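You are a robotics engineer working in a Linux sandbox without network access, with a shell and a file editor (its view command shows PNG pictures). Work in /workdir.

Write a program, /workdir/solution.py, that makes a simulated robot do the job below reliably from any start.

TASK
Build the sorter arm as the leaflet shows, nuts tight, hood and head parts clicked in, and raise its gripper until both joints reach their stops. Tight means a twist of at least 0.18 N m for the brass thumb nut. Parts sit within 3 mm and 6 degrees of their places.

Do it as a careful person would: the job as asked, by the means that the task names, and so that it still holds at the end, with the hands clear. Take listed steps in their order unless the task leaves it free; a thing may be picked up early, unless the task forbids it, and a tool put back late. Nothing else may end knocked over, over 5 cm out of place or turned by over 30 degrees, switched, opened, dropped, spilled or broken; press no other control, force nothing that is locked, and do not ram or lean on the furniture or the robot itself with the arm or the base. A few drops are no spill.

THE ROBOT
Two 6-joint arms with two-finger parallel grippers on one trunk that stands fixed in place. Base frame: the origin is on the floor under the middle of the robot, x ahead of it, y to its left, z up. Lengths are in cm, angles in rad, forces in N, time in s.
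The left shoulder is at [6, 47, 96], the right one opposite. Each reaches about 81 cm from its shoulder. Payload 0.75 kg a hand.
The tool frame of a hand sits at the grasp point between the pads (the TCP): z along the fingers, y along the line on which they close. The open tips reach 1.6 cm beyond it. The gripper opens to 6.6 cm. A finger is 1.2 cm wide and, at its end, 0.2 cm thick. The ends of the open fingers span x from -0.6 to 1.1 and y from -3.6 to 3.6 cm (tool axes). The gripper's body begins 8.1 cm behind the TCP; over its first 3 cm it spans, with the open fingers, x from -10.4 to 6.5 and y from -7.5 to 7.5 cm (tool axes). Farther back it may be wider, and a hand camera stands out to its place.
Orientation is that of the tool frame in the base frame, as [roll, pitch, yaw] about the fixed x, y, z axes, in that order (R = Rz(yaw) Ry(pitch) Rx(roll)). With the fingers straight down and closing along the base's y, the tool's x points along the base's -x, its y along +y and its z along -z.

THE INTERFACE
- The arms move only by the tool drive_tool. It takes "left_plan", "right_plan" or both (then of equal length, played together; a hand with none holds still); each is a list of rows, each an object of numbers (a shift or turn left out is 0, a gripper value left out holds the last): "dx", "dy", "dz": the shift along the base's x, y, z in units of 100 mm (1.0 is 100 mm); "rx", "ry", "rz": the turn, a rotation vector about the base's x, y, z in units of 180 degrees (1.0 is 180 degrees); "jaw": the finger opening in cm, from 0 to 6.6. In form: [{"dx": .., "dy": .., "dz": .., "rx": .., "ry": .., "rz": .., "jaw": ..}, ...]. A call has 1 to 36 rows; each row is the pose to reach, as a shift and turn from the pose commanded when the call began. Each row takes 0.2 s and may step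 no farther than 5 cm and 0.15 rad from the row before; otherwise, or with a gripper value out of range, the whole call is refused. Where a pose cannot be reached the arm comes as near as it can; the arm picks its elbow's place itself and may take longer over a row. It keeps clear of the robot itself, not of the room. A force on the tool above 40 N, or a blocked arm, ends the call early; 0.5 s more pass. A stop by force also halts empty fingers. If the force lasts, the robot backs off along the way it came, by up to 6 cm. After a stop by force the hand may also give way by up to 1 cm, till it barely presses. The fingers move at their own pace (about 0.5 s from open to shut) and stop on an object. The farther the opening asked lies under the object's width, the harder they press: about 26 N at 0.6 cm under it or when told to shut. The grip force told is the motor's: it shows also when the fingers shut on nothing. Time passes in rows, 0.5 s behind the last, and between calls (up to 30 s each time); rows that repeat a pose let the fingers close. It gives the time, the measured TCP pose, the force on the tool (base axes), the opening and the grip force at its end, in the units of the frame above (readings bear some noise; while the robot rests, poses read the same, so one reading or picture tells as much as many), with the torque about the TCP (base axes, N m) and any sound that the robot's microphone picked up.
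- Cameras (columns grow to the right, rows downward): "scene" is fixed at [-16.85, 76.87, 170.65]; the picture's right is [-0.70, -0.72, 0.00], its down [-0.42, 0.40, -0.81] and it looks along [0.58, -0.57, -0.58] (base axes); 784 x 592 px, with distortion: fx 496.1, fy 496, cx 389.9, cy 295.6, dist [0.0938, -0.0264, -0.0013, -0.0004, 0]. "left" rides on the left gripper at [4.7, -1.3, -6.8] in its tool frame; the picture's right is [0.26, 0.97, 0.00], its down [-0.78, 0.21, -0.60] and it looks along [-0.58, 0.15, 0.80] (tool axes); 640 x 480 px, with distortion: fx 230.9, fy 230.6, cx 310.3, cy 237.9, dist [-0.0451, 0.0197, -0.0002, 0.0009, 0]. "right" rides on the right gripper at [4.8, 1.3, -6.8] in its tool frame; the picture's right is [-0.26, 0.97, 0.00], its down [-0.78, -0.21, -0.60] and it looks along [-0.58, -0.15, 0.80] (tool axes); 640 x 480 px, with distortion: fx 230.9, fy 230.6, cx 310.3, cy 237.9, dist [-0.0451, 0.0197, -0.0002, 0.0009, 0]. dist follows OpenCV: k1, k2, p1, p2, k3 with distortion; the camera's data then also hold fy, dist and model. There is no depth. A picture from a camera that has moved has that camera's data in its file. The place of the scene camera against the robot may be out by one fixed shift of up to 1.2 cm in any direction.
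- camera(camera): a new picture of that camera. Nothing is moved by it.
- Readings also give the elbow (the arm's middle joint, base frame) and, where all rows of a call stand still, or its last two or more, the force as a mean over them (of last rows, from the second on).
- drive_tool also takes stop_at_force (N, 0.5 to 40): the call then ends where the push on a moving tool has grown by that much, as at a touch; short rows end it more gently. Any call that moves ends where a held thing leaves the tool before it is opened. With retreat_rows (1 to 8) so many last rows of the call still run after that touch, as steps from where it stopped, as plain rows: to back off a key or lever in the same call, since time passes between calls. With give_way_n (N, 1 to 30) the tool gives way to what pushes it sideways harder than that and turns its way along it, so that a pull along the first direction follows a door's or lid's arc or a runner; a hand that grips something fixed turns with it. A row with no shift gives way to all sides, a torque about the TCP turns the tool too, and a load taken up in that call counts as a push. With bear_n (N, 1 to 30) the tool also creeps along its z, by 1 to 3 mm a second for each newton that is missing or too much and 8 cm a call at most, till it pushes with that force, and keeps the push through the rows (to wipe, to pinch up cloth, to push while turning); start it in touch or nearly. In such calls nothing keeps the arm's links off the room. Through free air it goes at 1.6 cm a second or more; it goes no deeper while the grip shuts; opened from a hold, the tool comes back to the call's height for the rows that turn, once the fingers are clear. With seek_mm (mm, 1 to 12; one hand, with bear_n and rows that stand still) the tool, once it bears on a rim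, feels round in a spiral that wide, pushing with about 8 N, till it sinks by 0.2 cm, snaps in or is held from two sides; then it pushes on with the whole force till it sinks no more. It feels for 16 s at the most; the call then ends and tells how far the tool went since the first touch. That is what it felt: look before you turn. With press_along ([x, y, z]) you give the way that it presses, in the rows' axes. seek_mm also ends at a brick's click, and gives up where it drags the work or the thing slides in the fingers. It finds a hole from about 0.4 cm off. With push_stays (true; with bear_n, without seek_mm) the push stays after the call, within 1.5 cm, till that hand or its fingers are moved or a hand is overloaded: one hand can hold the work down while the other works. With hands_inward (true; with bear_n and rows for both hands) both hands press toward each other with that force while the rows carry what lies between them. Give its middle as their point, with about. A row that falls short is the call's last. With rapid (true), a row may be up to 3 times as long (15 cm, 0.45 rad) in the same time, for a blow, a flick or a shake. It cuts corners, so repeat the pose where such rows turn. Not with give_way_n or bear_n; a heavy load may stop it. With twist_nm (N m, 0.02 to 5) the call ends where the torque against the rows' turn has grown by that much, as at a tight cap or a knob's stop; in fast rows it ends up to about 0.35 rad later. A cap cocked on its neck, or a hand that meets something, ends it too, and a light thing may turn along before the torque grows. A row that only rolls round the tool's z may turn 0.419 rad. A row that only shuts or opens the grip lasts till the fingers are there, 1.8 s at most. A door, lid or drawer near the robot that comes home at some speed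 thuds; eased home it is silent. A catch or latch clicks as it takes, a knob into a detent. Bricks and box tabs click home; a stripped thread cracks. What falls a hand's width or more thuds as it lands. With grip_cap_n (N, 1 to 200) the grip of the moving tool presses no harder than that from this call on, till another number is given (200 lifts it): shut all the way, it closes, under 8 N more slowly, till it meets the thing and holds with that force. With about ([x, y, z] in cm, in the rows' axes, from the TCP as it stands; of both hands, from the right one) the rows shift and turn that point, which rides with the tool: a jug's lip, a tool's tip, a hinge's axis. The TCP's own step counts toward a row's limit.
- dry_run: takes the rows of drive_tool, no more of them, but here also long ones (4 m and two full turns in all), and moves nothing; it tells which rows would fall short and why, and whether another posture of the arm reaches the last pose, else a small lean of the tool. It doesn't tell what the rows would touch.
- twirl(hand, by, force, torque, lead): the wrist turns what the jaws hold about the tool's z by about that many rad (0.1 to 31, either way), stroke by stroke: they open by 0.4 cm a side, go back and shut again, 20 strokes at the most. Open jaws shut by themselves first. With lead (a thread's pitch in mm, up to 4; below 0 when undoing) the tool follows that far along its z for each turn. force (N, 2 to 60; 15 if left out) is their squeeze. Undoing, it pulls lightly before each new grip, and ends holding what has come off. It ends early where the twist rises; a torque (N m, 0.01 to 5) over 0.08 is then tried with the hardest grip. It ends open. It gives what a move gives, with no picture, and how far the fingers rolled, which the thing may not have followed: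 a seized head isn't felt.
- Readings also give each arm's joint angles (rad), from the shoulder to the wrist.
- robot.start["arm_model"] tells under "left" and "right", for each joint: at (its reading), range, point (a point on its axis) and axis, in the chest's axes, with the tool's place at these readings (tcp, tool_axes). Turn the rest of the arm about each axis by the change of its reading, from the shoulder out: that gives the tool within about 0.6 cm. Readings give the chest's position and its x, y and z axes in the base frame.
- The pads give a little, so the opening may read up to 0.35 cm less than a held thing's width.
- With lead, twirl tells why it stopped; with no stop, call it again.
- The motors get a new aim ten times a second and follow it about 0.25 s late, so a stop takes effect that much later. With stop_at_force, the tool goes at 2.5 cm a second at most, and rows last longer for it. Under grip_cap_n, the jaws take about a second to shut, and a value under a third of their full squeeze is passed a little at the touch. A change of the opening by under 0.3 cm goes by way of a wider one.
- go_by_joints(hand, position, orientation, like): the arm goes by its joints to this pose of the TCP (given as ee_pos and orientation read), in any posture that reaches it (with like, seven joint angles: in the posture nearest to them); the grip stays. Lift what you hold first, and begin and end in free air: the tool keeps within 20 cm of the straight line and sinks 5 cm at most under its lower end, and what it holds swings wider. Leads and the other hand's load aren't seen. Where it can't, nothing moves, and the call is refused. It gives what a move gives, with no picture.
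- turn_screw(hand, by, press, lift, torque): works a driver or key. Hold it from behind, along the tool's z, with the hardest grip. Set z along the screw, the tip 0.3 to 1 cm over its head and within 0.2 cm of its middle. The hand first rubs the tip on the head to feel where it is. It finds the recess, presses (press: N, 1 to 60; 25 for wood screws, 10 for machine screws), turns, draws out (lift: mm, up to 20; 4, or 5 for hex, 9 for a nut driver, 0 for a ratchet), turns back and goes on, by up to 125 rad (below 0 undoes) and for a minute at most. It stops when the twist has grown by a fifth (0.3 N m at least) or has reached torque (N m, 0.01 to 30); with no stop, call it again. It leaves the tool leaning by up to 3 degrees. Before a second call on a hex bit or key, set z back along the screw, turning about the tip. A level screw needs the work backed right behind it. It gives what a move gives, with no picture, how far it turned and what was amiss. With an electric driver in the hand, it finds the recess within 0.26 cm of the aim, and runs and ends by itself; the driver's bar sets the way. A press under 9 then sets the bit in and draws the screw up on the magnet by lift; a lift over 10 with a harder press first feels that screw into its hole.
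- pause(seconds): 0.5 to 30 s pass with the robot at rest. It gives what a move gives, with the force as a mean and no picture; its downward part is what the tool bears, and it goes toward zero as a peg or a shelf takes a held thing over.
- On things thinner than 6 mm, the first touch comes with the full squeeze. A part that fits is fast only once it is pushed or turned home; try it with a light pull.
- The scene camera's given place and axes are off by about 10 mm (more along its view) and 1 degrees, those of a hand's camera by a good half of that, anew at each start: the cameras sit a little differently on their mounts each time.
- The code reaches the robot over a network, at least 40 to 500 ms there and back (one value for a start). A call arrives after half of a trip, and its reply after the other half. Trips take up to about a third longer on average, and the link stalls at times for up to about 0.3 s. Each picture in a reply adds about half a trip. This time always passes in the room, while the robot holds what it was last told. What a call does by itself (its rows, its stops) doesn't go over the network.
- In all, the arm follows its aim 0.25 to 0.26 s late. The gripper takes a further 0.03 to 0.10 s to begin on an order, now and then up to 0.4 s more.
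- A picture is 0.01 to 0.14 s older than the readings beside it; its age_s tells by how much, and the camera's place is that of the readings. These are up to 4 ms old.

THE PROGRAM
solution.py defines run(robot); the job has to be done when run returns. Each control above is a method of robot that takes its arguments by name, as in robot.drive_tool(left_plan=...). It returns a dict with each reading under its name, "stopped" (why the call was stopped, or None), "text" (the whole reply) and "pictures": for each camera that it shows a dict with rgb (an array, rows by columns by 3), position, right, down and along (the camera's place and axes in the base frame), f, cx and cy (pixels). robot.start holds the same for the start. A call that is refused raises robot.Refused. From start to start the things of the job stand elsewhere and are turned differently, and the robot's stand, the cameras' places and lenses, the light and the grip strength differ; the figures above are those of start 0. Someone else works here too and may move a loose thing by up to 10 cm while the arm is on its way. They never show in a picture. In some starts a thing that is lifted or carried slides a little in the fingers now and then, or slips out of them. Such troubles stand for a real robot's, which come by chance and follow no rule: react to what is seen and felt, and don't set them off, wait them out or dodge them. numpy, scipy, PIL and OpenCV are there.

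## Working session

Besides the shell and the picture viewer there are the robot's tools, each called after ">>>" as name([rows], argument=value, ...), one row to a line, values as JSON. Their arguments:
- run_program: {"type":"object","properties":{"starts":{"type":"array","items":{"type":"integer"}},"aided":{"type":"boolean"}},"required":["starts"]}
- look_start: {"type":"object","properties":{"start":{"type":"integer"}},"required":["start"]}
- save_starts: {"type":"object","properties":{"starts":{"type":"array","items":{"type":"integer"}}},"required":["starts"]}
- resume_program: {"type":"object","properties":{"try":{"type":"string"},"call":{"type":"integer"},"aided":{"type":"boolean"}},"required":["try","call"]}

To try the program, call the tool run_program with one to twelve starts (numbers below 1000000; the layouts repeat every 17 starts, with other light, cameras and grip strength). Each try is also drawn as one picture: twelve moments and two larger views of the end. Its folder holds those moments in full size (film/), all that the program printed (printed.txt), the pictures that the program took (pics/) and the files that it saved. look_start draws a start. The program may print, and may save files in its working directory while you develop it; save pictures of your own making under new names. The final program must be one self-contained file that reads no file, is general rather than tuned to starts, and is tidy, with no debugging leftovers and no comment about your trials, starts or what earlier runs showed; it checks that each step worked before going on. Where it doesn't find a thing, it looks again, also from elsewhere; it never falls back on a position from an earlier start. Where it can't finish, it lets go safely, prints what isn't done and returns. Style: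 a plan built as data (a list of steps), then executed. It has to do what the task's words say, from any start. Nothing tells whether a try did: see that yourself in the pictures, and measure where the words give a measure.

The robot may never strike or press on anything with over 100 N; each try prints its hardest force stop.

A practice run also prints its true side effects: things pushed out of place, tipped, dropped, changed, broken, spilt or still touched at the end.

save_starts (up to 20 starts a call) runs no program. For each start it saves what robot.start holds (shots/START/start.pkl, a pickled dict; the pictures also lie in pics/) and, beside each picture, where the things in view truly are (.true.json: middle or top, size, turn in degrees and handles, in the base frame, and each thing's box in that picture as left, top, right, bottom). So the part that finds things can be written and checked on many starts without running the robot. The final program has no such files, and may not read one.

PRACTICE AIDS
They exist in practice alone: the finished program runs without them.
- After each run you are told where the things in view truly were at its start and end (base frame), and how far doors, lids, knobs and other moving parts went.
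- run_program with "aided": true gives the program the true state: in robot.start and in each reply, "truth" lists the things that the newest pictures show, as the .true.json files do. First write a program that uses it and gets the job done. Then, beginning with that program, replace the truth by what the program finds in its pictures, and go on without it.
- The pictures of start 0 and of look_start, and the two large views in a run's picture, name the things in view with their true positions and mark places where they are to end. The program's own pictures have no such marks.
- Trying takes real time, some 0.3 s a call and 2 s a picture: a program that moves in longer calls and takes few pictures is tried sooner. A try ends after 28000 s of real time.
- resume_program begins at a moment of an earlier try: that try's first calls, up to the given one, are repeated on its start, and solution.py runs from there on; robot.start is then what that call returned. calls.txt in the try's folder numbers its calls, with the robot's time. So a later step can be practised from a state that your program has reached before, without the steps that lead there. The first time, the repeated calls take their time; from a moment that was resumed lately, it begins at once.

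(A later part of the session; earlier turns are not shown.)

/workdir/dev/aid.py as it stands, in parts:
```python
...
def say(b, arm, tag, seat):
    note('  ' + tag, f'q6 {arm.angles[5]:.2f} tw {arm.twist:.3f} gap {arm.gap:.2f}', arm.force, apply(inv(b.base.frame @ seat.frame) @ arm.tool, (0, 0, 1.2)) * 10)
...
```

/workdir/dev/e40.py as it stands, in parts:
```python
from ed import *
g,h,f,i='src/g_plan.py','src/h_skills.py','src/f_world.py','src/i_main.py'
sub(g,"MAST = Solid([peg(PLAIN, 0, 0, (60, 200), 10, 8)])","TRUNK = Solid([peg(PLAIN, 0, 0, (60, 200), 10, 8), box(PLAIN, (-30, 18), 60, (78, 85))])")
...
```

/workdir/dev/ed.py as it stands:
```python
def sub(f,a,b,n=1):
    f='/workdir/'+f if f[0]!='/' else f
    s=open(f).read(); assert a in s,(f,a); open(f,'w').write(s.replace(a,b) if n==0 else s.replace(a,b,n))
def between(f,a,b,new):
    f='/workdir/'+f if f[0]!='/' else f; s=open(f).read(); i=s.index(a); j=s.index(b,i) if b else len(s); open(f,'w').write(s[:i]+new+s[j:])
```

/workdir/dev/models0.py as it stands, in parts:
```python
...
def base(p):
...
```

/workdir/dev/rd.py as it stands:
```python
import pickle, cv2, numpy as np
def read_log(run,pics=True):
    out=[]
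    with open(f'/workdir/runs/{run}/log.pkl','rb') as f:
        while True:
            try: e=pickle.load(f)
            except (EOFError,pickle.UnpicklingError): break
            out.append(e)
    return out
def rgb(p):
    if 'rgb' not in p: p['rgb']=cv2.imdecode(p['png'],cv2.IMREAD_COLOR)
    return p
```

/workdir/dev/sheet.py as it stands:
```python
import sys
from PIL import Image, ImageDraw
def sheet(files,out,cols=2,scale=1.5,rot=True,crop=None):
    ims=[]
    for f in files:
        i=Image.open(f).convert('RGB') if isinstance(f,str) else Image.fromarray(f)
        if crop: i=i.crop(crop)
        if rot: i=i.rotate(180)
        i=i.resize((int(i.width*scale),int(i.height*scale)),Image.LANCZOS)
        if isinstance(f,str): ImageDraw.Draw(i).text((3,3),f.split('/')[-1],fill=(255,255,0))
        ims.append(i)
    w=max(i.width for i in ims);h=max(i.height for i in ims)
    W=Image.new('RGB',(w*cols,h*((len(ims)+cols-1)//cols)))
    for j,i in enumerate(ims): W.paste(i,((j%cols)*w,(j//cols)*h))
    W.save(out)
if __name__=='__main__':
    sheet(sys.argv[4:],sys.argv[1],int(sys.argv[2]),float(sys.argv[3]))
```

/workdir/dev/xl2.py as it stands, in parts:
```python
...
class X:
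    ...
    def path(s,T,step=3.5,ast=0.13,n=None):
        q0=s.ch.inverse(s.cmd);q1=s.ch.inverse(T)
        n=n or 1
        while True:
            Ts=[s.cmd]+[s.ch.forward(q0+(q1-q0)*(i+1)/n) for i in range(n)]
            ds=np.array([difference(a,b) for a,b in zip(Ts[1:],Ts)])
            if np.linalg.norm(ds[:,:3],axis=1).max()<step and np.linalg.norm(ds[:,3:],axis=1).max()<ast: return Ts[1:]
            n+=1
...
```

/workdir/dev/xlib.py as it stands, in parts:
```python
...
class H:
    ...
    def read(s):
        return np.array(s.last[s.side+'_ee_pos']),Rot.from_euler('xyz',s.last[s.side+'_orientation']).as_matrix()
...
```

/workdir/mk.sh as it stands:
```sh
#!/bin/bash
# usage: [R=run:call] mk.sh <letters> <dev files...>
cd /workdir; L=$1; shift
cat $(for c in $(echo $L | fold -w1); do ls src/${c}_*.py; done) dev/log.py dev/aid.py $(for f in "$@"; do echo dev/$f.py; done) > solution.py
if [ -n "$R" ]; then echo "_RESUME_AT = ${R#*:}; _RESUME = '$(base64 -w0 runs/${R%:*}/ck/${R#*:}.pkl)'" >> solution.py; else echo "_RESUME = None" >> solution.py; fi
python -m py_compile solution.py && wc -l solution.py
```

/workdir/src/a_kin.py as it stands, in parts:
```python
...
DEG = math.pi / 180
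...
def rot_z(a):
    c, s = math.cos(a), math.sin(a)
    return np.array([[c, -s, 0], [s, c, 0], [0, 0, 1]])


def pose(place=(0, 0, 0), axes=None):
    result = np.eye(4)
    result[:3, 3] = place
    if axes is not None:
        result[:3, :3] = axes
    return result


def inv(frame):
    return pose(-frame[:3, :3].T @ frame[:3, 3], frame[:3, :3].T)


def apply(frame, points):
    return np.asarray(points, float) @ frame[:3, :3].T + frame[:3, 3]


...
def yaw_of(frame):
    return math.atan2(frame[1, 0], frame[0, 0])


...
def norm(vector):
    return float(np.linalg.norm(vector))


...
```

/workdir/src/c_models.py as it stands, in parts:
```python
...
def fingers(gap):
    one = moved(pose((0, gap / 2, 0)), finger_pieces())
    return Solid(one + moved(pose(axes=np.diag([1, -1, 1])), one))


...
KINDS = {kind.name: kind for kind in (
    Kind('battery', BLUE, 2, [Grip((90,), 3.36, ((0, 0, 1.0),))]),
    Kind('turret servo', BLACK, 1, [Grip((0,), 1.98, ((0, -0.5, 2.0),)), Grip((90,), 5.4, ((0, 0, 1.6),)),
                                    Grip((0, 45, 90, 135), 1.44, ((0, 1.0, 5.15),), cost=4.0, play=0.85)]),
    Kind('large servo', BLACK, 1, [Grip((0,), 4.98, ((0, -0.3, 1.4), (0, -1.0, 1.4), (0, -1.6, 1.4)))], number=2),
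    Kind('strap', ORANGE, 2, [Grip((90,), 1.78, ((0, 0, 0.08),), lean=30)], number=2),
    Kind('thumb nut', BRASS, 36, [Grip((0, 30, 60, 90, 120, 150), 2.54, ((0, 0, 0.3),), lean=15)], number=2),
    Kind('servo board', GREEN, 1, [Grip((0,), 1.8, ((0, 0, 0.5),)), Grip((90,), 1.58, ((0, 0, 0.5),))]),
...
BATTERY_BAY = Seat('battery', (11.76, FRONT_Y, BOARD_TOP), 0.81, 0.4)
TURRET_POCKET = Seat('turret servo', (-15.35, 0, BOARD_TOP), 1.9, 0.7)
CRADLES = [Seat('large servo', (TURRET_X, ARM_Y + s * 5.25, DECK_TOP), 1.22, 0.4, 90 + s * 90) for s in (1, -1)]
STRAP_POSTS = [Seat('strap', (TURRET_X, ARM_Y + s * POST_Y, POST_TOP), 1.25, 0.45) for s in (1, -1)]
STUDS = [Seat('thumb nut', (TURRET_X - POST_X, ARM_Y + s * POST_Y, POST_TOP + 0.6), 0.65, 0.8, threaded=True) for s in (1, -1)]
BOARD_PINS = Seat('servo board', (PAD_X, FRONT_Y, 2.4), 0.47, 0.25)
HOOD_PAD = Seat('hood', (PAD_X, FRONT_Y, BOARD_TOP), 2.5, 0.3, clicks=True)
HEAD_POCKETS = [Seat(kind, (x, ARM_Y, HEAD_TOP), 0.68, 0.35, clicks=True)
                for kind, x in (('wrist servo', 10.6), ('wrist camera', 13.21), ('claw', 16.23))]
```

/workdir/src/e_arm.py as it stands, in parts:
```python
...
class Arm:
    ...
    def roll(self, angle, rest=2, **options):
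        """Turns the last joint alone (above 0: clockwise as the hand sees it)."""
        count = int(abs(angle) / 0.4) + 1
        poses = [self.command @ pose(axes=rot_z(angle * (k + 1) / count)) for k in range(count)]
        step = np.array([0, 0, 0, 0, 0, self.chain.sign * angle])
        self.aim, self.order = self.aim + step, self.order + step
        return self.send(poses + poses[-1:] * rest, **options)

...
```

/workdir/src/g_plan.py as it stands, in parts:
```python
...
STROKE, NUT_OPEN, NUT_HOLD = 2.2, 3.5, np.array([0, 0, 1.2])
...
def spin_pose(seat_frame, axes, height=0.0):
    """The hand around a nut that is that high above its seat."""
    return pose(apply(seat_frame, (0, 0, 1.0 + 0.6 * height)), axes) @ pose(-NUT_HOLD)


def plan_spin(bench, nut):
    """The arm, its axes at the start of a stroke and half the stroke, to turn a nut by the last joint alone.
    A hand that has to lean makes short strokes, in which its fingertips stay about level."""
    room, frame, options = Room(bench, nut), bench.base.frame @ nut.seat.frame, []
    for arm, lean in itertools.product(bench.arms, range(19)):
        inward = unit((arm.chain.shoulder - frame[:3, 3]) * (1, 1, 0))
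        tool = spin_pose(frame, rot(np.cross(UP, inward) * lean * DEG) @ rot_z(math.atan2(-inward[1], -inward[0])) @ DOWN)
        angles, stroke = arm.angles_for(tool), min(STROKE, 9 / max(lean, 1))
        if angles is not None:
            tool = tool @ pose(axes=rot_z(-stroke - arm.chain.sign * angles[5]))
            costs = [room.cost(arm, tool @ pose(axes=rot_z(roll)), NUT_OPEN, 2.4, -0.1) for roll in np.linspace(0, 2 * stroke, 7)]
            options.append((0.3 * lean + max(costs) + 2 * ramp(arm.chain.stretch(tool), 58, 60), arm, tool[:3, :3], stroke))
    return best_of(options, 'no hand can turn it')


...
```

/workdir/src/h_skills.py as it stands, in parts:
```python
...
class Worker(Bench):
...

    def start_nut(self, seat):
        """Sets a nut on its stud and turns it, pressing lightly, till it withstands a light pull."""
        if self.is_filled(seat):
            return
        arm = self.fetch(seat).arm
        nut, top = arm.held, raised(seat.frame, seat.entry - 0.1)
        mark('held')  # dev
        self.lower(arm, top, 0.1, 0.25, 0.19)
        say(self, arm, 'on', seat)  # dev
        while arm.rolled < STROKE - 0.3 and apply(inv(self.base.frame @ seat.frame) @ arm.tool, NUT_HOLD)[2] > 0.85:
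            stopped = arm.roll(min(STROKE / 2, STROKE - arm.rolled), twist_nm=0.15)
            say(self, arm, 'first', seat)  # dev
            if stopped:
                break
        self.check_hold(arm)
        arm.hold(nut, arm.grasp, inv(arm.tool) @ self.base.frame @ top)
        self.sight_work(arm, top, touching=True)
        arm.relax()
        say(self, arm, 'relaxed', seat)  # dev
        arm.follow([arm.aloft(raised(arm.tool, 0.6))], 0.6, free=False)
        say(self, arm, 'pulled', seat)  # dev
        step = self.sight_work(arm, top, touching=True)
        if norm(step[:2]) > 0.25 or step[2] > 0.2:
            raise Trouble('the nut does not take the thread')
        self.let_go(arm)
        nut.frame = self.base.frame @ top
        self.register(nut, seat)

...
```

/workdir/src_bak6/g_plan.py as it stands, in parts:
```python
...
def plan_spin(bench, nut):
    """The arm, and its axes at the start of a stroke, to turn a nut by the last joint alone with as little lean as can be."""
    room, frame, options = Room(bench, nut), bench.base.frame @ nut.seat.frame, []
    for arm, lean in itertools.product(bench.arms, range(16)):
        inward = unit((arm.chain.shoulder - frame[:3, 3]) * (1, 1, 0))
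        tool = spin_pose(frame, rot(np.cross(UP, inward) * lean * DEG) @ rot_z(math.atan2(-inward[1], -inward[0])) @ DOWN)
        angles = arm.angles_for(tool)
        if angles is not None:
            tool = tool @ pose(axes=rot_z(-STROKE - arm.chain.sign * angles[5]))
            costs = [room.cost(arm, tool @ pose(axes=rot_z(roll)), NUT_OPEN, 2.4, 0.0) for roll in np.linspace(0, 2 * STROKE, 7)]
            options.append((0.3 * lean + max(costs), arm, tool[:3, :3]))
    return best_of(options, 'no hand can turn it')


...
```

```bash
cd /workdir; cut -c1-150 runs/024_start113/notes.txt | awk '$1<=236' | grep -v " turn \| at \| see " | head -90; cut -c1-150 runs/029_start113/notes.txt | head -80
```

```text
6 MARK 1 step
22 stock 13
22 MARK 2 step
22 turret servo right -90/-20 4.64 relay
33  held 0.63 [-0.8 -0.7 0.5|0.3 -0.3 -0.2] 0.02
41   touch 0.80 0.57 [-0.3 -0.8 -0.3|0.2 -0.1 0.1] T[0.1 -2.0 2.0|t0 -0.0] F6
44 turret servo left 180/-25 1.56 
54  held 0.74 [-1.0 -0.1 0.7|0.1 -0.2 0.2] 0.01
54 MARK 2 held
66   touch 0.50 0.76 [0.6 0.4 -1.1|0.2 0.7 0.0] T[1.5 1.0 0.0|t1 0.0] F5
70  done 0.68 [1.1 -0.6 -1.9|0.0 -0.0 -0.7] T[1.5 0.0 0.0|t0 -1.0]
70 MARK 3 step
70 battery right -0/-3 1.80 
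81  held 0.97 [0.1 0.0 -0.1|0.2 0.1 0.3] -0.05
81 MARK 3 held
90   touch 0.75 1.00 [2.0 -1.0 7.0|-0.2 -0.9 -0.3] T[2.4 -1.0 8.0|t1 0.0] F7
98   touch 0.63 0.81 [-0.6 0.2 -0.5|0.2 -0.3 0.1] T[0.4 0.0 1.0|t2 0.0] F7
102  done 0.98 [-0.2 -0.1 -1.0|0.1 -0.4 -0.3] T[0.4 0.0 0.0|t0 0.0]
102 MARK 4 step
102 large servo left -90/15 5.89 
113  held 0.89 [-0.2 0.2 0.2|0.1 -0.0 0.3] -0.04
113 MARK 4 held
122   touch 0.81 0.93 [-0.1 2.9 9.5|0.1 0.2 0.2] T[0.7 2.0 10.4|t10 0.0] F8
130   touch 0.77 0.89 [1.0 0.8 -1.0|0.3 0.4 -0.0] T[1.7 0.0 0.4|t10 0.0] F5
134  done 0.91 [-0.4 -0.4 -0.8|0.2 -0.0 -0.4] T[-0.5 -1.0 -0.5|t0 0.0]
134 MARK 5 step
134 large servo left -90/0 0.88 
144  held 0.89 [0.4 0.2 0.2|0.0 0.1 -0.1] -0.07
144 MARK 5 held
153   touch 0.64 0.93 [0.1 0.3 -0.1|0.1 -0.0 0.1] T[-0.5 0.0 0.5|t1 0.0] F9
157  done 0.92 [-0.2 0.4 -0.5|-0.5 0.1 0.2] T[-0.5 1.0 -0.5|t0 0.0]
157 MARK 6 step
157 strap left -0/30 3.39 
168  held 0.93 [0.0 -0.0 -0.1|-0.1 0.1 -0.2] -0.11
168 MARK 6 held
178   touch 0.78 0.86 [0.6 0.2 0.6|0.3 -0.3 0.0] T[0.5 -0.2 -0.5|t0 0.0] F6
182  done 0.87 [0.9 0.3 -0.4|0.1 0.1 -0.2] T[0.5 -0.2 -0.5|t0 0.0]
182 MARK 7 step
182 strap left -0/0 1.44 
192  held 0.91 [-0.2 0.1 0.7|-0.1 -0.3 -0.0] -0.10
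192 MARK 7 held
203   touch 0.61 0.90 [0.8 0.9 0.2|0.5 -0.2 0.1] T[0.5 1.2 -0.5|t1 0.0] F9
207  done 0.93 [0.9 0.9 0.1|0.1 -0.3 0.1] T[0.5 1.2 -0.5|t0 0.0]
207 MARK 8 step
207 thumb nut left 30/15 2.23 
217  held 0.63 [0.2 0.1 0.3|-0.0 -0.0 -0.1] -0.09
217 MARK 8 held
225   touch 0.82 0.77 [0.2 -0.1 0.3|0.1 0.1 -0.1] T[1.0 -0.2 0.0|t0 4.0] F8
225   on q6 2.57 tw 0.002 gap 2.45 [1.00 0.60 7.50] [0.65 0.28 12.70]
226   first q6 1.48 tw 0.038 gap 2.49 [-1.80 0.50 3.60] [0.17 0.52 10.03]
227   first q6 0.38 tw 0.018 gap 2.41 [0.50 0.90 7.70] [0.94 0.90 8.59]
228    ! stopped in row 3 (left hand): the torque grew by the amount asked; the commanded pose is now the measured one
229   first q6 0.09 tw 0.039 gap 2.38 [2.50 -2.20 -6.20] [1.23 0.20 7.25]
230   touch 0.33 0.96 [0.6 1.0 -1.6|1.4 -0.7 0.2] T[1.0 -0.2 0.0|t0 1.0] F-6
231   relaxed q6 0.09 tw 0.002 gap 2.38 [3.10 -2.00 -2.20] [1.23 0.30 7.25]
232   pulled q6 0.10 tw -0.002 gap 2.38 [1.40 -1.90 -14.60] [0.12 -1.88 7.59]
233   touch None 0.93 [-0.6 -1.2 -1.2|0.8 -0.3 0.4] T[0.0 -1.2 0.0|t0 1.0] F-15
236 MARK 9 step
236 spin left 10.00
236 spin left 13.00 0.69
238  done 0.70 [-1.5 -2.5 4.5|0.1 0.2 -0.2] T[1.2 0.2 5.5|t0 0.0]
246   shut q6 0.69 tw 0.011 gap 2.49 [-0.80 1.00 0.10] [-1.62 0.92 11.18]
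247   roll q6 -0.39 tw 0.070 gap 2.48 [-0.90 -0.30 -0.90] [1.48 -0.81 12.02]
248   roll q6 -0.68 tw 0.053 gap 2.54 [-4.00 1.30 -1.00] [1.93 -1.67 12.36]
251  done 0.75 [-1.8 -3.1 5.2|0.2 0.2 0.3] T[1.2 0.2 5.5|t0 4.0]
252   shut q6 0.69 tw 0.013 gap 2.61 [3.20 -2.00 0.00] [-1.89 1.84 13.99]
253   roll q6 -0.40 tw 0.040 gap 2.59 [-2.30 0.70 0.20] [2.01 -0.52 13.82]
254   roll q6 -0.69 tw 0.077 gap 2.62 [-3.60 1.00 -0.80] [2.86 -1.49 14.05]
257  done 0.74 [-1.7 -3.0 5.2|0.2 0.2 0.2] T[1.2 0.2 5.5|t0 3.0]
258   shut q6 0.69 tw 0.011 gap 2.63 [1.80 -1.60 0.20] [-1.98 1.55 14.20]
259   roll q6 -0.40 tw 0.091 gap 2.54 [-1.20 0.80 -0.30] [1.78 -0.71 14.73]
260   roll q6 -0.68 tw 0.023 gap 2.55 [-2.60 1.10 -0.10] [2.66 -1.46 14.56]
263  done 0.74 [-1.7 -3.1 5.0|0.2 0.2 0.4] T[1.2 0.2 4.5|t0 4.0]
268   shut q6 0.69 tw 0.006 gap 2.60 [3.00 -1.10 0.80] [-2.37 1.66 15.71]
271  done 0.77 [-1.6 -2.9 5.3|0.2 0.3 0.4] T[1.2 0.2 4.5|t0 2.0]
277   shut q6 0.69 tw 0.019 gap 2.60 [-1.50 0.90 -0.20] [-2.11 1.54 15.20]
278   roll q6 -0.40 tw 0.060 gap 2.56 [2.70 -1.30 0.70] [2.31 -0.43 15.12]
279   roll q6 -0.69 tw 0.065 gap 2.62 [-2.00 1.20 0.10] [3.28 -1.46 14.97]
282  done 0.74 [-1.5 -3.0 5.1|0.2 0.2 0.6] T[1.2 0.2 4.5|t0 0.0]
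290   shut q6 0.69 tw -0.000 gap 2.65 [1.80 0.00 -0.10] [-2.28 1.87 14.52]
291   roll q6 -0.40 tw 0.037 gap 2.56 [1.60 -1.80 0.50] [2.22 -0.21 15.03]
292   roll q6 -0.69 tw 0.066 gap 2.54 [-0.80 0.50 -0.30] [3.59 -1.66 15.27]
295  done 0.74 [-1.4 -2.9 4.7|0.2 0.2 0.8] T[1.2 0.2 4.5|t0 1.0]
299   shut q6 0.69 tw -0.012 gap 2.61 [-0.30 0.60 -0.20] [-1.81 0.81 14.17]
300   roll q6 -0.40 tw 0.037 gap 2.56 [-2.10 1.40 0.20] [1.70 -0.74 14.21]
301   roll q6 -0.68 tw 0.089 gap 2.61 [0.30 -1.20 1.40] [2.48 -1.64 14.18]
304  done 0.70 [-1.8 -3.0 4.3|0.2 0.2 0.8] T[1.2 0.2 4.5|t0 2.0]
305   shut q6 0.69 tw -0.019 gap 2.59 [0.40 0.40 1.00] [-1.78 0.86 13.81]
306   roll q6 -0.40 tw 0.086 gap 2.55 [-0.30 0.30 1.90] [1.71 -0.71 14.93]
307   roll q6 -0.69 tw 0.025 gap 2.55 [-1.90 -0.20 -0.50] [2.57 -1.78 14.96]
310  done 0.71 [-1.6 -3.1 4.3|0.1 0.2 0.7] T[1.2 0.2 4.5|t0 -5.0]
313   shut q6 0.69 tw -0.008 gap 2.64 [-2.30 1.00 -0.70] [-1.82 0.69 12.06]
314   roll q6 -0.40 tw 0.080 gap 2.57 [3.10 -2.10 0.00] [1.57 -0.65 12.20]
315   roll q6 -0.69 tw 0.062 gap 2.57 [-0.60 0.60 0.30] [2.14 -1.49 12.15]
318  done 0.73 [-1.7 -3.0 4.2|0.1 0.2 0.7] T[1.2 0.2 3.5|t0 0.0]
319   shut q6 0.69 tw 0.010 gap 2.57 [1.50 -2.00 -0.20] [-2.01 1.14 13.00]
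320   roll q6 -0.40 tw 0.067 gap 2.53 [-0.20 -0.50 -0.10] [1.69 -0.64 13.61]
321   roll q6 -0.68 tw 0.064 gap 2.55 [-0.30 0.00 -0.50] [2.23 -1.58 13.45]
324  done 0.72 [-1.7 -3.3 3.7|0.1 0.2 0.7] T[1.2 0.2 3.5|t0 4.0]
329   shut q6 0.69 tw -0.014 gap 2.65 [1.60 -0.20 0.10] [-2.30 1.85 14.60]
332  done 0.72 [-1.7 -3.2 4.0|0.2 0.2 1.0] T[1.2 0.2 3.5|t0 3.0]
340   shut q6 0.69 tw 0.015 gap 2.60 [3.10 -1.80 -0.40] [-1.57 1.11 10.87]
341   roll q6 -0.40 tw 0.084 gap 2.56 [0.10 0.50 -0.50] [1.39 -0.63 11.31]
342   roll q6 -0.68 tw 0.051 gap 2.59 [1.20 -1.10 -0.20] [2.03 -1.69 11.45]
345  done 0.71 [-1.7 -2.8 3.7|0.1 0.2 1.0] T[1.2 0.2 3.5|t0 3.0]
346   shut q6 0.69 tw -0.028 gap 2.60 [4.90 -2.70 -0.40] [-1.76 1.43 12.29]
347   roll q6 -0.41 tw 0.063 gap 2.54 [-2.70 1.00 -1.00] [1.60 -0.85 13.10]
348   roll q6 -0.68 tw 0.087 gap 2.57 [-2.90 2.30 -0.50] [2.25 -1.65 13.07]
351  done 0.75 [-1.8 -2.9 3.6|0.1 0.2 0.8] T[1.2 0.2 3.5|t0 4.0]
352   shut q6 0.69 tw -0.006 gap 2.64 [-0.10 1.10 -0.40] [-2.00 1.54 13.30]
353   roll q6 -0.40 tw 0.059 gap 2.56 [2.60 -1.40 3.30] [1.80 -0.63 14.11]
354   roll q6 -0.69 tw 0.074 gap 2.60 [2.20 -2.00 4.50] [2.60 -1.66 13.97]
357  done 0.73 [-1.9 -3.4 3.6|0.1 0.2 0.9] T[1.2 0.2 2.5|t0 -5.0]
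366   shut q6 0.69 tw -0.001 gap 2.57 [0.20 0.50 0.20] [-1.72 0.69 9.66]
367   roll q6 -0.40 tw 0.030 gap 2.49 [-0.60 -0.50 0.10] [1.65 -0.77 9.78]
368   roll q6 -0.68 tw 0.056 gap 2.53 [-1.00 0.90 -0.40] [2.14 -1.49 9.85]
371  done 0.75 [-1.6 -3.1 2.9|0.1 0.2 0.7] T[1.2 0.2 2.5|t0 4.0]
372   shut q6 0.69 tw 0.020 gap 2.63 [-3.50 2.00 -1.70] [-1.97 0.20 11.47]
373   roll q6 -0.40 tw 0.055 gap 2.56 [-1.20 1.20 -1.30] [1.26 -0.95 11.10]
374   roll q6 -0.69 tw 0.056 gap 2.65 [0.70 -0.90 0.30] [1.92 -1.61 11.13]
377  done 0.79 [-1.4 -2.9 3.0|0.0 0.2 0.6] T[1.2 0.2 2.5|t0 -3.0]
378   shut q6 0.69 tw -0.014 gap 2.57 [-4.00 2.30 -0.20] [-2.05 0.52 12.88]
379   roll q6 -0.40 tw 0.046 gap 2.52 [3.90 -1.20 3.90] [1.99 -0.45 12.90]
380   roll q6 -0.69 tw 0.103 gap 2.56 [2.20 -2.00 1.60] [2.75 -1.68 12.65]
383  done 0.76 [-1.8 -3.2 2.9|0.1 0.2 0.6] T[1.2 0.2 2.5|t0 4.0]
385   tight 0.670 lag 0.007 tw 0.025 2.53 [3.00 -1.70 -0.40] [1.14 1.59 1.17]
386   tight 0.641 lag 0.009 tw 0.017 2.53 [2.30 -0.90 1.40] [1.16 1.43 1.19]
387   tight 0.612 lag 0.009 tw 0.043 2.53 [2.50 -1.40 1.30] [1.14 1.39 1.08]
388   tight 0.574 lag 0.002 tw -0.001 2.54 [-2.60 2.10 -0.80] [0.94 1.25 1.38]
389   tight 0.546 lag 0.004 tw 0.024 2.54 [2.90 -1.70 0.50] [1.15 1.10 1.19]
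390   tight 0.516 lag 0.004 tw 0.040 2.53 [-3.10 2.10 -1.70] [0.93 1.06 1.48]
391   tight 0.487 lag 0.005 tw 0.056 2.53 [3.10 -1.90 0.30] [1.05 0.89 1.30]
392   tight 0.459 lag 0.007 tw 0.039 2.50 [2.20 -0.80 0.50] [1.24 0.98 1.70]
393   tight 0.431 lag 0.009 tw -0.019 2.50 [-1.80 1.00 -0.80] [1.05 0.96 1.92]
397  done 0.77 [-1.4 -3.0 2.6|0.1 0.2 0.7] T[0.0 -1.2 2.5|t0 -3.0]
400   shut q6 0.69 tw -0.022 gap 2.58 [-0.30 0.60 0.70] [-1.56 1.24 10.99]
401   roll q6 -0.40 tw 0.011 gap 2.51 [1.10 -0.80 -0.10] [1.72 -0.43 10.92]
402   roll q6 -0.68 tw 0.052 gap 2.57 [2.60 -2.00 2.60] [2.27 -1.27 10.96]
405  done 0.76 [-1.5 -2.9 2.5|0.1 0.2 0.5] T[0.0 -1.2 2.5|t0 -5.0]
```

View /workdir/runs/029_start113/film.png

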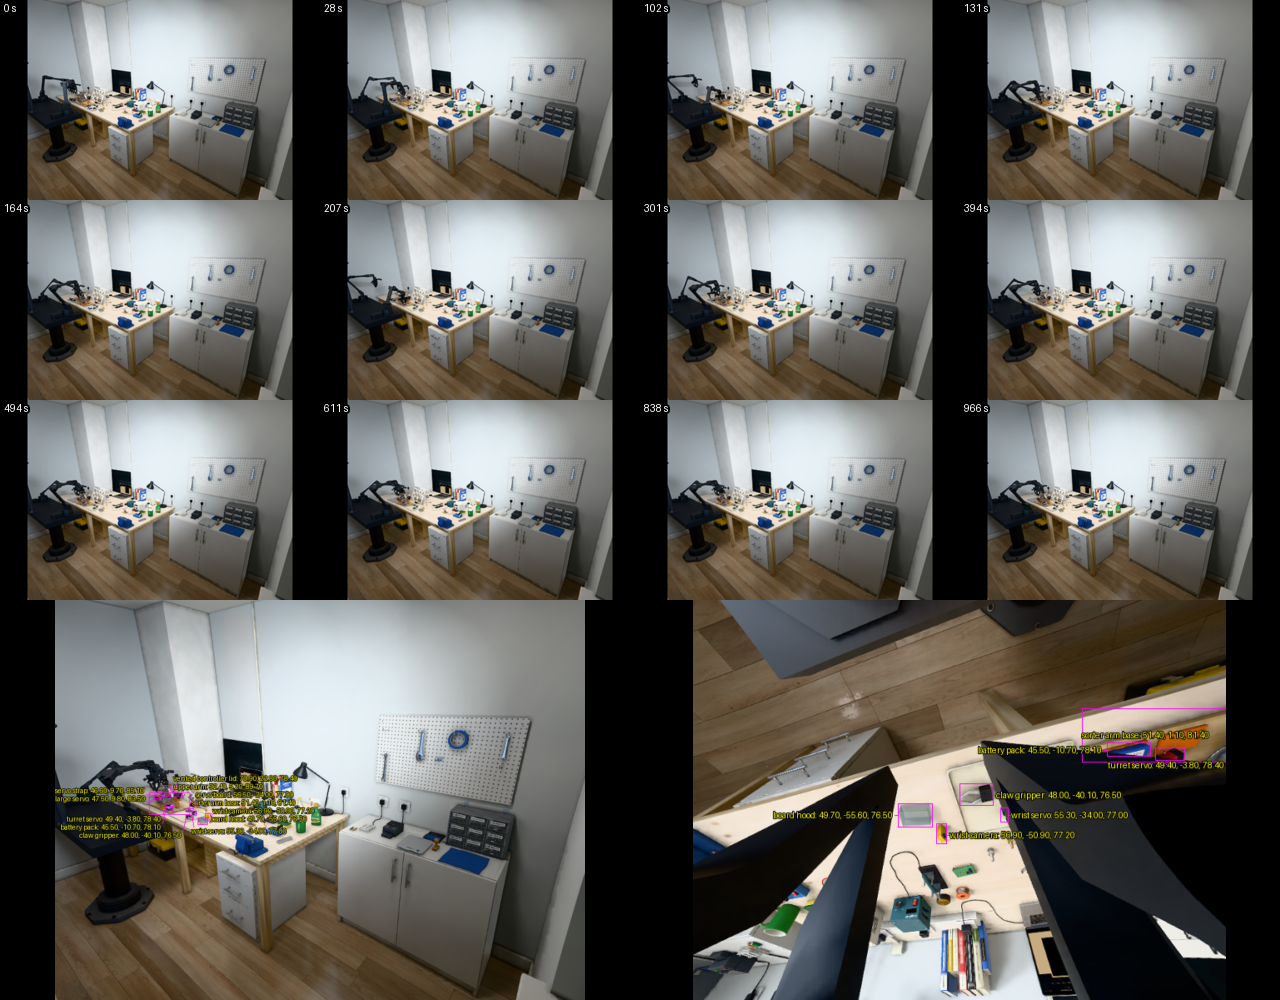

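```bash
cd /workdir; cut -c1-130 runs/029_start113/notes.txt | tail -32; head -5 runs/029_start113/calls.txt | cut -c1-200; cat runs/029_start113/printed.txt | head; cd dev; python - <<'E'
from lib import *
L=read_log('029_start113')
k=0
for e in L:
    T=e['r'].get('truth')
    if T:
        k+=1
        if k%8==1: print(e['n'],[(t['name'][:8],t['centre'],t['yaw']) for t in T if t['name'][:6] in ('servo ','turret') and t['centre'][2]>78])
E
```

```text
477  done 0.77 [-1.3 -2.8 0.6|0.2 0.2 1.2] T[0.0 -1.2 0.5|t0 -5.0]
478   shut q6 0.69 tw 0.002 gap 2.60 [-1.00 0.70 0.00] [-1.91 1.24 11.40]
479   roll q6 -0.39 tw 0.082 gap 2.60 [0.50 -1.20 0.00] [1.88 -0.51 11.23]
480   roll q6 -0.69 tw 0.035 gap 2.61 [0.20 -0.30 0.20] [2.79 -1.38 11.36]
483  done 0.79 [-1.3 -2.7 0.4|0.2 0.2 1.5] T[0.0 -1.2 0.5|t0 -1.0]
484   shut q6 0.69 tw -0.015 gap 2.58 [-4.10 2.20 -0.20] [-2.31 1.66 13.01]
487  done 0.76 [-1.4 -2.4 0.3|0.2 0.3 1.2] T[0.0 -1.2 0.5|t0 -1.0]
498   shut q6 0.70 tw -0.033 gap 2.58 [-2.60 2.00 -0.40] [-1.85 0.85 11.41]
499   roll q6 -0.39 tw 0.072 gap 2.52 [0.80 -0.10 0.00] [1.98 -0.42 11.92]
500   roll q6 -0.68 tw 0.050 gap 2.57 [-1.20 0.20 -0.40] [2.57 -1.25 11.37]
503  done 0.76 [-1.4 -2.3 0.2|0.3 0.2 1.4] T[0.0 -1.2 0.5|t0 -5.0]
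509   shut q6 0.69 tw 0.023 gap 2.61 [1.10 -1.40 2.50] [-1.74 0.11 9.68]
510   roll q6 -0.40 tw 0.070 gap 2.60 [-0.40 0.80 0.20] [1.24 -0.83 10.01]
511   roll q6 -0.68 tw 0.043 gap 2.55 [-2.20 1.00 -0.80] [1.91 -1.76 10.76]
514  done 0.76 [-1.6 -2.6 -0.0|0.2 0.2 1.2] T[0.0 -1.2 -0.5|t0 -5.0]
515   shut q6 0.69 tw -0.058 gap 2.65 [3.40 -2.00 1.10] [-2.30 1.64 11.59]
516    ! stopped in row 5 (left hand): the torque grew by the amount asked; the commanded pose is now the measured one
517   roll q6 -0.32 tw 0.068 gap 2.51 [2.70 -1.70 3.70] [1.61 -0.42 11.64]
520  done 0.78 [-1.5 -2.7 -0.1|0.2 0.2 1.2] T[0.0 -1.2 -0.5|t0 -2.0]
525   tight 0.682 lag 0.018 tw 0.095 2.55 [-3.20 2.10 0.20] [-0.10 1.84 0.97]
526   tight 0.656 lag 0.022 tw 0.216 2.55 [-4.30 1.90 0.10] [-0.08 1.69 0.98]
527   tight 0.629 lag 0.025 tw 0.171 2.55 [-5.10 2.40 -0.30] [-0.08 1.67 1.09]
528   tight 0.592 lag 0.018 tw 0.160 2.54 [-1.50 1.20 0.50] [-0.00 1.61 1.17]
529   tight 0.572 lag 0.028 tw 0.207 2.54 [-2.20 1.40 0.00] [0.01 1.48 1.18]
530   tight 0.538 lag 0.024 tw 0.264 2.54 [1.70 -1.00 0.90] [0.11 1.43 1.19]
531   tight 0.512 lag 0.028 tw 0.213 2.54 [-3.50 2.00 -0.60] [0.12 1.38 1.30]
532   tight 0.485 lag 0.031 tw 0.215 2.48 [1.90 -2.40 0.30] [0.21 1.36 1.30]
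533   tight 0.456 lag 0.032 tw 0.269 2.48 [1.50 -0.70 0.60] [0.30 1.20 1.39]
534   tight 0.426 lag 0.032 tw 0.247 2.48 [3.40 -3.00 -0.50] [0.32 1.15 1.52]
535   tight 0.396 lag 0.033 tw 0.293 2.48 [3.40 -2.20 0.80] [0.50 0.83 1.41]
538 MARK 10 step
538 FINISHED
1 0.8 s go_by_joints
2 1.7 s go_by_joints
3 4.0 s drive_tool
4 5.4 s drive_tool
5 5.5 s camera
0 [('servo st', [56.3, 10.2, 85.1], -110.0), ('servo st', [46.6, 9.7, 85.1], 91.0), ('turret s', [49.4, -3.7, 78.4], -174.0)]
244 [('servo st', [56.3, 10.2, 85.1], -110.0), ('turret s', [49.4, -3.7, 78.4], -174.0)]
252 [('servo st', [56.3, 10.2, 85.1], -110.0), ('turret s', [49.4, -3.7, 78.4], -174.0)]
260 [('servo st', [56.3, 10.2, 85.1], -110.0), ('turret s', [49.4, -3.7, 78.4], -174.0)]
268 [('servo st', [56.3, 10.2, 85.1], -110.0), ('turret s', [49.4, -3.7, 78.4], -174.0)]
276 [('servo st', [56.3, 10.2, 85.1], -110.0), ('turret s', [49.4, -3.7, 78.4], -174.0)]
284 [('servo st', [56.3, 10.2, 85.1], -110.0), ('turret s', [49.4, -3.7, 78.4], -174.0)]
292 [('servo st', [56.3, 10.2, 85.1], -110.0), ('turret s', [49.4, -3.7, 78.4], -174.0)]
300 [('servo st', [56.3, 10.2, 85.1], -110.0), ('turret s', [49.4, -3.7, 78.4], -174.0)]
308 [('servo st', [56.3, 10.2, 85.1], -110.0), ('turret s', [49.4, -3.7, 78.4], -174.0)]
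316 [('servo st', [56.3, 10.2, 85.1], -110.0), ('turret s', [49.4, -3.7, 78.4], -174.0)]
324 [('servo st', [56.3, 10.2, 85.1], -110.0), ('turret s', [49.4, -3.7, 78.4], -174.0)]
332 [('servo st', [56.3, 10.2, 85.1], -110.0), ('turret s', [49.4, -3.7, 78.4], -174.0)]
340 [('servo st', [56.3, 10.2, 85.1], -110.0), ('turret s', [49.4, -3.7, 78.4], -174.0)]
348 [('servo st', [56.3, 10.2, 85.1], -110.0), ('turret s', [49.4, -3.7, 78.4], -174.0)]
356 [('servo st', [56.3, 10.2, 85.1], -110.0), ('turret s', [49.4, -3.7, 78.4], -174.0)]
364 [('servo st', [56.3, 10.2, 85.1], -110.0), ('turret s', [49.4, -3.7, 78.4], -174.0)]
372 [('servo st', [56.3, 10.2, 85.1], -110.0), ('turret s', [49.4, -3.7, 78.4], -174.0)]
380 [('servo st', [56.3, 10.2, 85.1], -110.0), ('turret s', [49.4, -3.7, 78.4], -174.0)]
388 [('servo st', [56.3, 10.2, 85.1], -110.0), ('turret s', [49.4, -3.7, 78.4], -174.0)]
396 [('servo st', [56.3, 10.2, 85.1], -110.0), ('turret s', [49.4, -3.7, 78.4], -174.0)]
404 [('servo st', [56.3, 10.2, 85.1], -110.0), ('turret s', [49.4, -3.7, 78.4], -174.0)]
412 [('servo st', [56.3, 10.2, 85.1], -110.0), ('turret s', [49.4, -3.7, 78.4], -174.0)]
420 [('servo st', [56.3, 10.2, 85.1], -110.0), ('turret s', [49.4, -3.7, 78.4], -174.0)]
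428 [('servo st', [56.3, 10.2, 85.1], -110.0), ('turret s', [49.4, -3.7, 78.4], -174.0)]
436 [('servo st', [56.3, 10.1, 85.1], -110.0), ('turret s', [49.4, -3.7, 78.4], -174.0)]
444 [('servo st', [56.3, 10.1, 85.1], -110.0), ('turret s', [49.4, -3.7, 78.4], -174.0)]
452 [('servo st', [56.3, 10.1, 85.1], -110.0), ('turret s', [49.4, -3.7, 78.4], -174.0)]
460 [('servo st', [56.3, 10.1, 85.1], -110.0), ('turret s', [49.4, -3.7, 78.4], -174.0)]
468 [('servo st', [56.3, 10.1, 85.1], -110.0), ('turret s', [49.4, -3.7, 78.4], -174.0)]
476 [('servo st', [56.3, 10.1, 85.1], -110.0), ('turret s', [49.4, -3.7, 78.4], -174.0)]
484 [('servo st', [56.3, 10.1, 85.1], -110.0), ('turret s', [49.4, -3.7, 78.4], -174.0)]
492 [('servo st', [56.3, 10.1, 85.1], -110.0), ('turret s', [49.4, -3.7, 78.4], -174.0)]
500 [('servo st', [56.3, 10.1, 85.1], -110.0), ('turret s', [49.4, -3.8, 78.4], -174.0)]
508 [('servo st', [56.3, 10.1, 85.1], -110.0), ('turret s', [49.4, -3.8, 78.4], -174.0)]
516 [('servo st', [56.3, 10.1, 85.1], -111.0), ('turret s', [49.4, -3.8, 78.4], -174.0)]
524 [('servo st', [56.3, 10.1, 85.1], -111.0), ('turret s', [49.4, -3.8, 78.4], -174.0)]
532 [('servo st', [56.3, 10.1, 85.1], -111.0), ('turret s', [49.4, -3.8, 78.4], -174.0)]
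```

```bash
cd /workdir/dev; python - <<'E'
from lib import *
L=read_log('024_start113'); last=None
for e in L:
    T=e['r'].get('truth')
    if T and e['n']<440:
        s={(t['name'][:8],round(t['centre'][0]),round(t['centre'][1]),round(t['yaw']/5)*5) for t in T if t['name'][:8] in ('servo st','turret s') and t['centre'][2]>78}
        if last is None: last=set()
        if s-last: print(e['n'],s-last)
        last|=s
E
grep -n "" /workdir/runs/029_start113/calls.txt | sed -n '30,44p' | cut -c1-120;  grep -n "" /workdir/runs/024_start113/calls.txt | sed -n '30,44p' | cut -c1-120
```

```text
0 {('turret s', 48, -22, -90)}
34 {('turret s', 45, -1, -30)}
52 {('turret s', 46, -1, -30)}
55 {('turret s', 51, 16, -90)}
60 {('turret s', 52, 16, -90)}
167 {('servo st', 54, 40, -90)}
169 {('servo st', 58, 10, -90)}
191 {('servo st', 59, 40, -90)}
193 {('servo st', 47, 10, 90)}
195 {('servo st', 46, 10, 90)}
227 {('servo st', 57, 10, -100)}
228 {('servo st', 56, 10, -110)}
377 {('servo st', 57, 10, -110)}
413 {('turret s', 53, 16, -90), ('servo st', 57, 10, -115), ('servo st', 48, 10, 90)}
30:30 87.1 s camera
31:31 89.8 s drive_tool
32:32 91.8 s drive_tool
33:33 92.0 s camera
34:34 96.9 s drive_tool
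35:35 97.0 s camera
36:36 98.5 s drive_tool
37:37 100.6 s drive_tool
38:38 100.7 s camera
39:39 102.3 s drive_tool
40:40 103.2 s drive_tool
41:41 103.4 s camera
42:42 104.7 s go_by_joints
43:43 106.3 s drive_tool
44:44 108.2 s drive_tool
30:30 87.6 s camera
31:31 90.3 s drive_tool
32:32 92.3 s drive_tool
33:33 92.5 s camera
34:34 97.5 s drive_tool
35:35 97.6 s camera
36:36 99.1 s drive_tool
37:37 101.2 s drive_tool
38:38 101.3 s camera
39:39 102.9 s drive_tool
40:40 104.0 s drive_tool
41:41 104.1 s camera
42:42 105.4 s go_by_joints
43:43 106.8 s drive_tool
44:44 108.7 s drive_tool
```

```bash
cd /workdir; for r in runs/02[24]_* runs/01[5679]_* runs/020_*; do awk -v r=$(basename $r) '/thumb nut (left|right)/{g=$5} /  on q6/{a=$4; z0=$NF; s=""} /  first q6/{b=$4; z=$NF} /  pulled/{f=$11; printf "%s %s roll %.2f z %s>%s F %s\n", r, g, a-b, z0, z, f} /does not take/{print r, "NOT TAKEN"}' $r/notes.txt; done 2>/dev/null | head -70
```

```text
022_start101 -0/0 roll 4.39 z 11.24]>10.34] F -16.20]
022_start101 -0/6 roll 4.39 z 13.54]>9.67] F -22.40]
022_start102 -0/0 roll 4.11 z 10.80]>9.80] F -12.10]
022_start102 -0/0 roll 4.20 z 12.08]>10.52] F -16.50]
022_start103 -120/-6 roll 2.12 z 13.32]>12.21] F -1.80]
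022_start104 -0/0 roll 4.39 z 11.55]>10.30] F -13.50]
022_start104 -0/0 roll 4.39 z 12.20]>9.91] F -18.20]
022_start105 -0/0 roll 4.30 z 12.85]>11.18] F -15.30]
022_start105 -0/0 roll 4.39 z 10.68]>9.06] F -16.20]
022_start106 -0/0 roll 4.29 z 11.91]>9.99] F -16.00]
022_start106 -0/0 roll 4.40 z 10.60]>8.95] F -16.20]
022_start107 30/10 roll 4.74 z 14.55]>8.79] F -16.90]
022_start107 -0/0 roll 4.29 z 12.97]>12.05] F -13.60]
024_start108 30/0 roll 4.77 z 10.46]>9.56] F -16.90]
024_start109 -0/0 roll 4.34 z 11.18]>10.41] F -17.10]
024_start109 -0/0 roll 4.38 z 11.80]>10.42] F -16.40]
024_start110 -0/0 roll 4.20 z 11.50]>9.69] F -13.30]
024_start110 -0/0 roll 2.20 z 10.83]>8.38] F -13.70]
024_start111 -0/0 roll 4.37 z 12.80]>11.99] F -15.20]
024_start111 -0/0 roll 4.39 z 10.53]>9.82] F -15.20]
024_start112 -0/0 roll 4.29 z 11.41]>10.50] F -13.70]
024_start112 -0/0 roll 4.39 z 11.70]>9.53] F -15.30]
024_start113 30/15 roll 2.48 z 12.70]>7.25] F -14.60]
024_start115 30/0 roll 4.78 z 11.32]>9.05] F -15.60]
024_start115 -0/-3 roll 4.40 z 12.59]>11.02] F -20.90]
024_start136 -0/0 roll 4.12 z 11.19]>10.07] F -14.30]
024_start136 -0/0 roll 4.22 z 10.80]>9.92] F -17.50]
024_start141 30/10 roll 4.78 z 15.74]>11.72] F -14.80]
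024_start141 -0/0 roll 4.39 z 11.22]>10.11] F -16.60]
020_start11  roll 0.00 z > F -2.00]
020_start11  roll 0.00 z > F -0.60]
020_start11  roll 0.00 z > F 1.20]
020_start11  roll 0.00 z > F -0.70]
020_start11  roll 0.00 z > F -0.10]
020_start11  roll 0.00 z > F -0.20]
020_start11  roll 0.00 z > F -1.30]
```

```bash
cd /workdir/dev; cat > chk.py <<'E'
from lib import *
_NAMES={'large servo':'large servo','servo strap':'strap','turret servo':'turret servo','servo board':'servo board','battery pack':'battery','brass thumb nut':'thumb nut','board hood':'hood','wrist servo':'wrist servo','wrist camera':'wrist camera','claw gripper':'claw'}
_C={'large servo':(0,.35,1.25),'strap':(0,0,.3),'thumb nut':(0,0,.7),'turret servo':(0,0,3),'wrist servo':(0,0,1.6),'servo board':(0,0,.8),'battery':(0,0,1),'hood':(0,0,1.5),'wrist camera':(.3,0,2.2),'claw':(2.3,0,1.1)}
S=[TURRET_POCKET,BATTERY_BAY,*CRADLES,*STRAP_POSTS,*STUDS,BOARD_PINS,HOOD_PAD,*HEAD_POCKETS]
for pat in sys.argv[1:]:
  for p in sorted(glob.glob('/workdir/runs/'+pat+'*')):
    run=os.path.basename(p)
    try: L=read_log(run)
    except Exception: continue
    last={}; base=None; sh=[0,0]; b0=None
    for e in L:
        T=e['r'].get('truth') or []
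        for t in T:
            if t['name']=='sorter arm base': base=pose([*t['centre'][:2],75.6],rot_z(t['yaw']*DEG)); b0=base if b0 is None else b0
            if t['name']=='upper arm': sh[0]=t['now']/30
            if t['name']=='forearm': sh[1]=t['now']/25
        for k,s in enumerate(S):
            if base is None or (s in HEAD_POCKETS and max(sh)>0.05): continue
            for t in T:
                if _NAMES.get(t['name'])==s.kind:
                    d=apply(inv(base),t['centre'])-apply(s.frame,_C[s.kind]); per=360/KINDS[s.kind].folds
                    if norm(d)<3.5: last[k]=(d,(t['yaw']-math.degrees(yaw_of(base@s.frame))+per/2)%per-per/2,t.get('tilt',0),e['n'])
    out=[]
    for k,s in enumerate(S):
        if k not in last: out.append(s.kind+' MISSING')
        else:
            d,y,t,n=last[k]
            if norm(d)>0.27 or abs(y)>5.1 or t>4: out.append(f'{s.kind} {d} yaw {y:.0f} t{t} @{n}')
    N=open(p+'/notes.txt').read()
    print(run,len(L),'FIN' if 'FINISHED' in N else 'no','troubles',N.count('TROUBLE'),'snaps',N.count('snap')-N.count('pop'),'joints',np.round(sh,2),'base moved %.1f'%norm((base-b0)[:2,3]) if base is not None else '','|',' ; '.join(out))
E
python chk.py 024 022
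```

```text
024_start108 624 FIN troubles 4 snaps 4 joints [1. 1.] base moved 0.1 | 
024_start109 859 FIN troubles 1 snaps 4 joints [1. 1.] base moved 0.1 | 
024_start110 974 no troubles 10 snaps 1 joints [-0. -0.] base moved 0.1 | wrist camera MISSING ; claw MISSING
024_start111 698 FIN troubles 0 snaps 4 joints [1. 1.] base moved 0.1 | 
024_start112 2566 FIN troubles 3 snaps 4 joints [1. 1.] base moved 0.2 | 
024_start113 610 no troubles 8 snaps 0 joints [-0. -0.] base moved 0.5 | strap [-0.26 -1.76 -0.05] yaw -21 t0 @609 ; thumb nut MISSING ; servo board MISSING ; hood MISSING ; wrist servo MISSING ; wrist camera MISSING ; claw MISSING
024_start114 62 no troubles 1 snaps 0 joints [-0. -0.] base moved 0.0 | turret servo MISSING ; battery MISSING ; large servo MISSING ; large servo MISSING ; strap MISSING ; strap MISSING ; thumb nut MISSING ; thumb nut MISSING ; servo board MISSING ; hood MISSING ; wrist servo MISSING ; wrist camera MISSING ; claw MISSING
024_start115 764 FIN troubles 3 snaps 4 joints [1. 1.] base moved 0.3 | 
024_start116 390 no troubles 8 snaps 0 joints [-0. -0.] base moved 0.0 | turret servo MISSING ; battery MISSING ; large servo MISSING ; large servo MISSING ; strap MISSING ; strap MISSING ; thumb nut MISSING ; thumb nut MISSING ; servo board MISSING ; hood MISSING ; wrist servo MISSING ; wrist camera MISSING ; claw MISSING
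024_start136 745 FIN troubles 1 snaps 4 joints [1. 1.] base moved 0.2 | 
024_start141 725 FIN troubles 0 snaps 4 joints [1. 1.] base moved 0.3 | 
024_start151 174 no troubles 8 snaps 0 joints [-0. -0.] base moved 0.0 | battery MISSING ; large servo MISSING ; large servo MISSING ; strap MISSING ; strap MISSING ; thumb nut MISSING ; thumb nut MISSING ; servo board MISSING ; hood MISSING ; wrist servo MISSING ; wrist camera MISSING ; claw MISSING
022_start100 418 no troubles 8 snaps 0 joints [-0. -0.] base moved 0.0 | turret servo MISSING ; battery MISSING ; large servo MISSING ; large servo MISSING ; strap MISSING ; strap MISSING ; thumb nut MISSING ; thumb nut MISSING ; servo board MISSING ; hood MISSING ; wrist servo MISSING ; wrist camera MISSING ; claw MISSING
022_start101 646 FIN troubles 2 snaps 4 joints [1. 1.] base moved 0.4 | 
022_start102 970 no troubles 12 snaps 4 joints [0.02 0.  ] base moved 0.4 | wrist servo [-0.06  0.03  0.3 ] yaw 0 t1 @969 ; wrist camera [-0.17  0.03  0.3 ] yaw 0 t1 @969 ; claw [-0.18  0.06  0.4 ] yaw 0 t1 @969
022_start103 470 no troubles 10 snaps 0 joints [-0. -0.] base moved 0.1 | thumb nut MISSING ; servo board MISSING ; hood MISSING ; wrist servo MISSING ; wrist camera MISSING ; claw MISSING
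022_start104 731 FIN troubles 2 snaps 4 joints [1. 1.] base moved 0.1 | 
022_start105 1047 no troubles 9 snaps 0 joints [-0. -0.] base moved 0.1 | hood MISSING ; wrist servo MISSING ; wrist camera MISSING ; claw MISSING
022_start106 951 no troubles 9 snaps 4 joints [0.07 0.01] base moved 0.1 | wrist servo [-0.1  0.   0.4] yaw 0 t1 @923 ; wrist camera [-0.11  0.    0.5 ] yaw 1 t1 @923 ; claw [-0.13  0.    0.6 ] yaw 0 t1 @923
022_start107 1707 no troubles 20 snaps 2 joints [0.   0.68] base moved 0.7 | wrist servo [0.05 0.03 0.4 ] yaw 0 t4 @1362 ; wrist camera MISSING ; claw MISSING
```

```bash
cd /workdir/dev; cat > e41.py <<'E'
from ed import *
c,g,h='src/c_models.py','src/g_plan.py','src/h_skills.py'
sub(c,"2.54, ((0, 0, 0.3),), lean=15","2.54, ((0, 0, 0.45),), lean=15")
sub(g,"(0, 0, 1.0 + 0.6 * height)","(0, 0, 1.0 + 0.6 * height + 0.6 * norm(axes[:2, 2]))")
sub(g,"NUT_OPEN, 2.4, -0.1)","NUT_OPEN, 2.4, 0.0)")
between(h,"        while arm.rolled < STROKE - 0.3 and apply(","            say(self, arm, 'first'","""        while arm.rolled < STROKE - 0.3 and self.tips_above(arm, seat) > 0.25:
            stopped = arm.roll(min(STROKE / 4, STROKE - arm.rolled), twist_nm=0.15)
""")
sub(h,"    def start_nut(",'''    def tips_above(self, arm, seat):
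        """How far the fingers keep above the strap under a nut."""
        return apply(inv(self.base.frame @ seat.frame) @ arm.tool, fingers(2.5).corners)[:, 2].min()

    def start_nut(''')
E
python e41.py; python t9.py 11 1 5 | tr '|' '\n' | grep thut; cd ..;  R=024_start110:761 ./mk.sh abcdefghi p17
```

```text
 thut l30/10=2.0 spin l12 
 thut l-0/0=0.1 spin l0 
 thut l30/3=1.1 spin l5 
 thut l-0/0=0.2 spin l0 
 thut l30/10=2.2 spin l12 
 thut l-0/0=0.1 spin l0 
2416 solution.py
```

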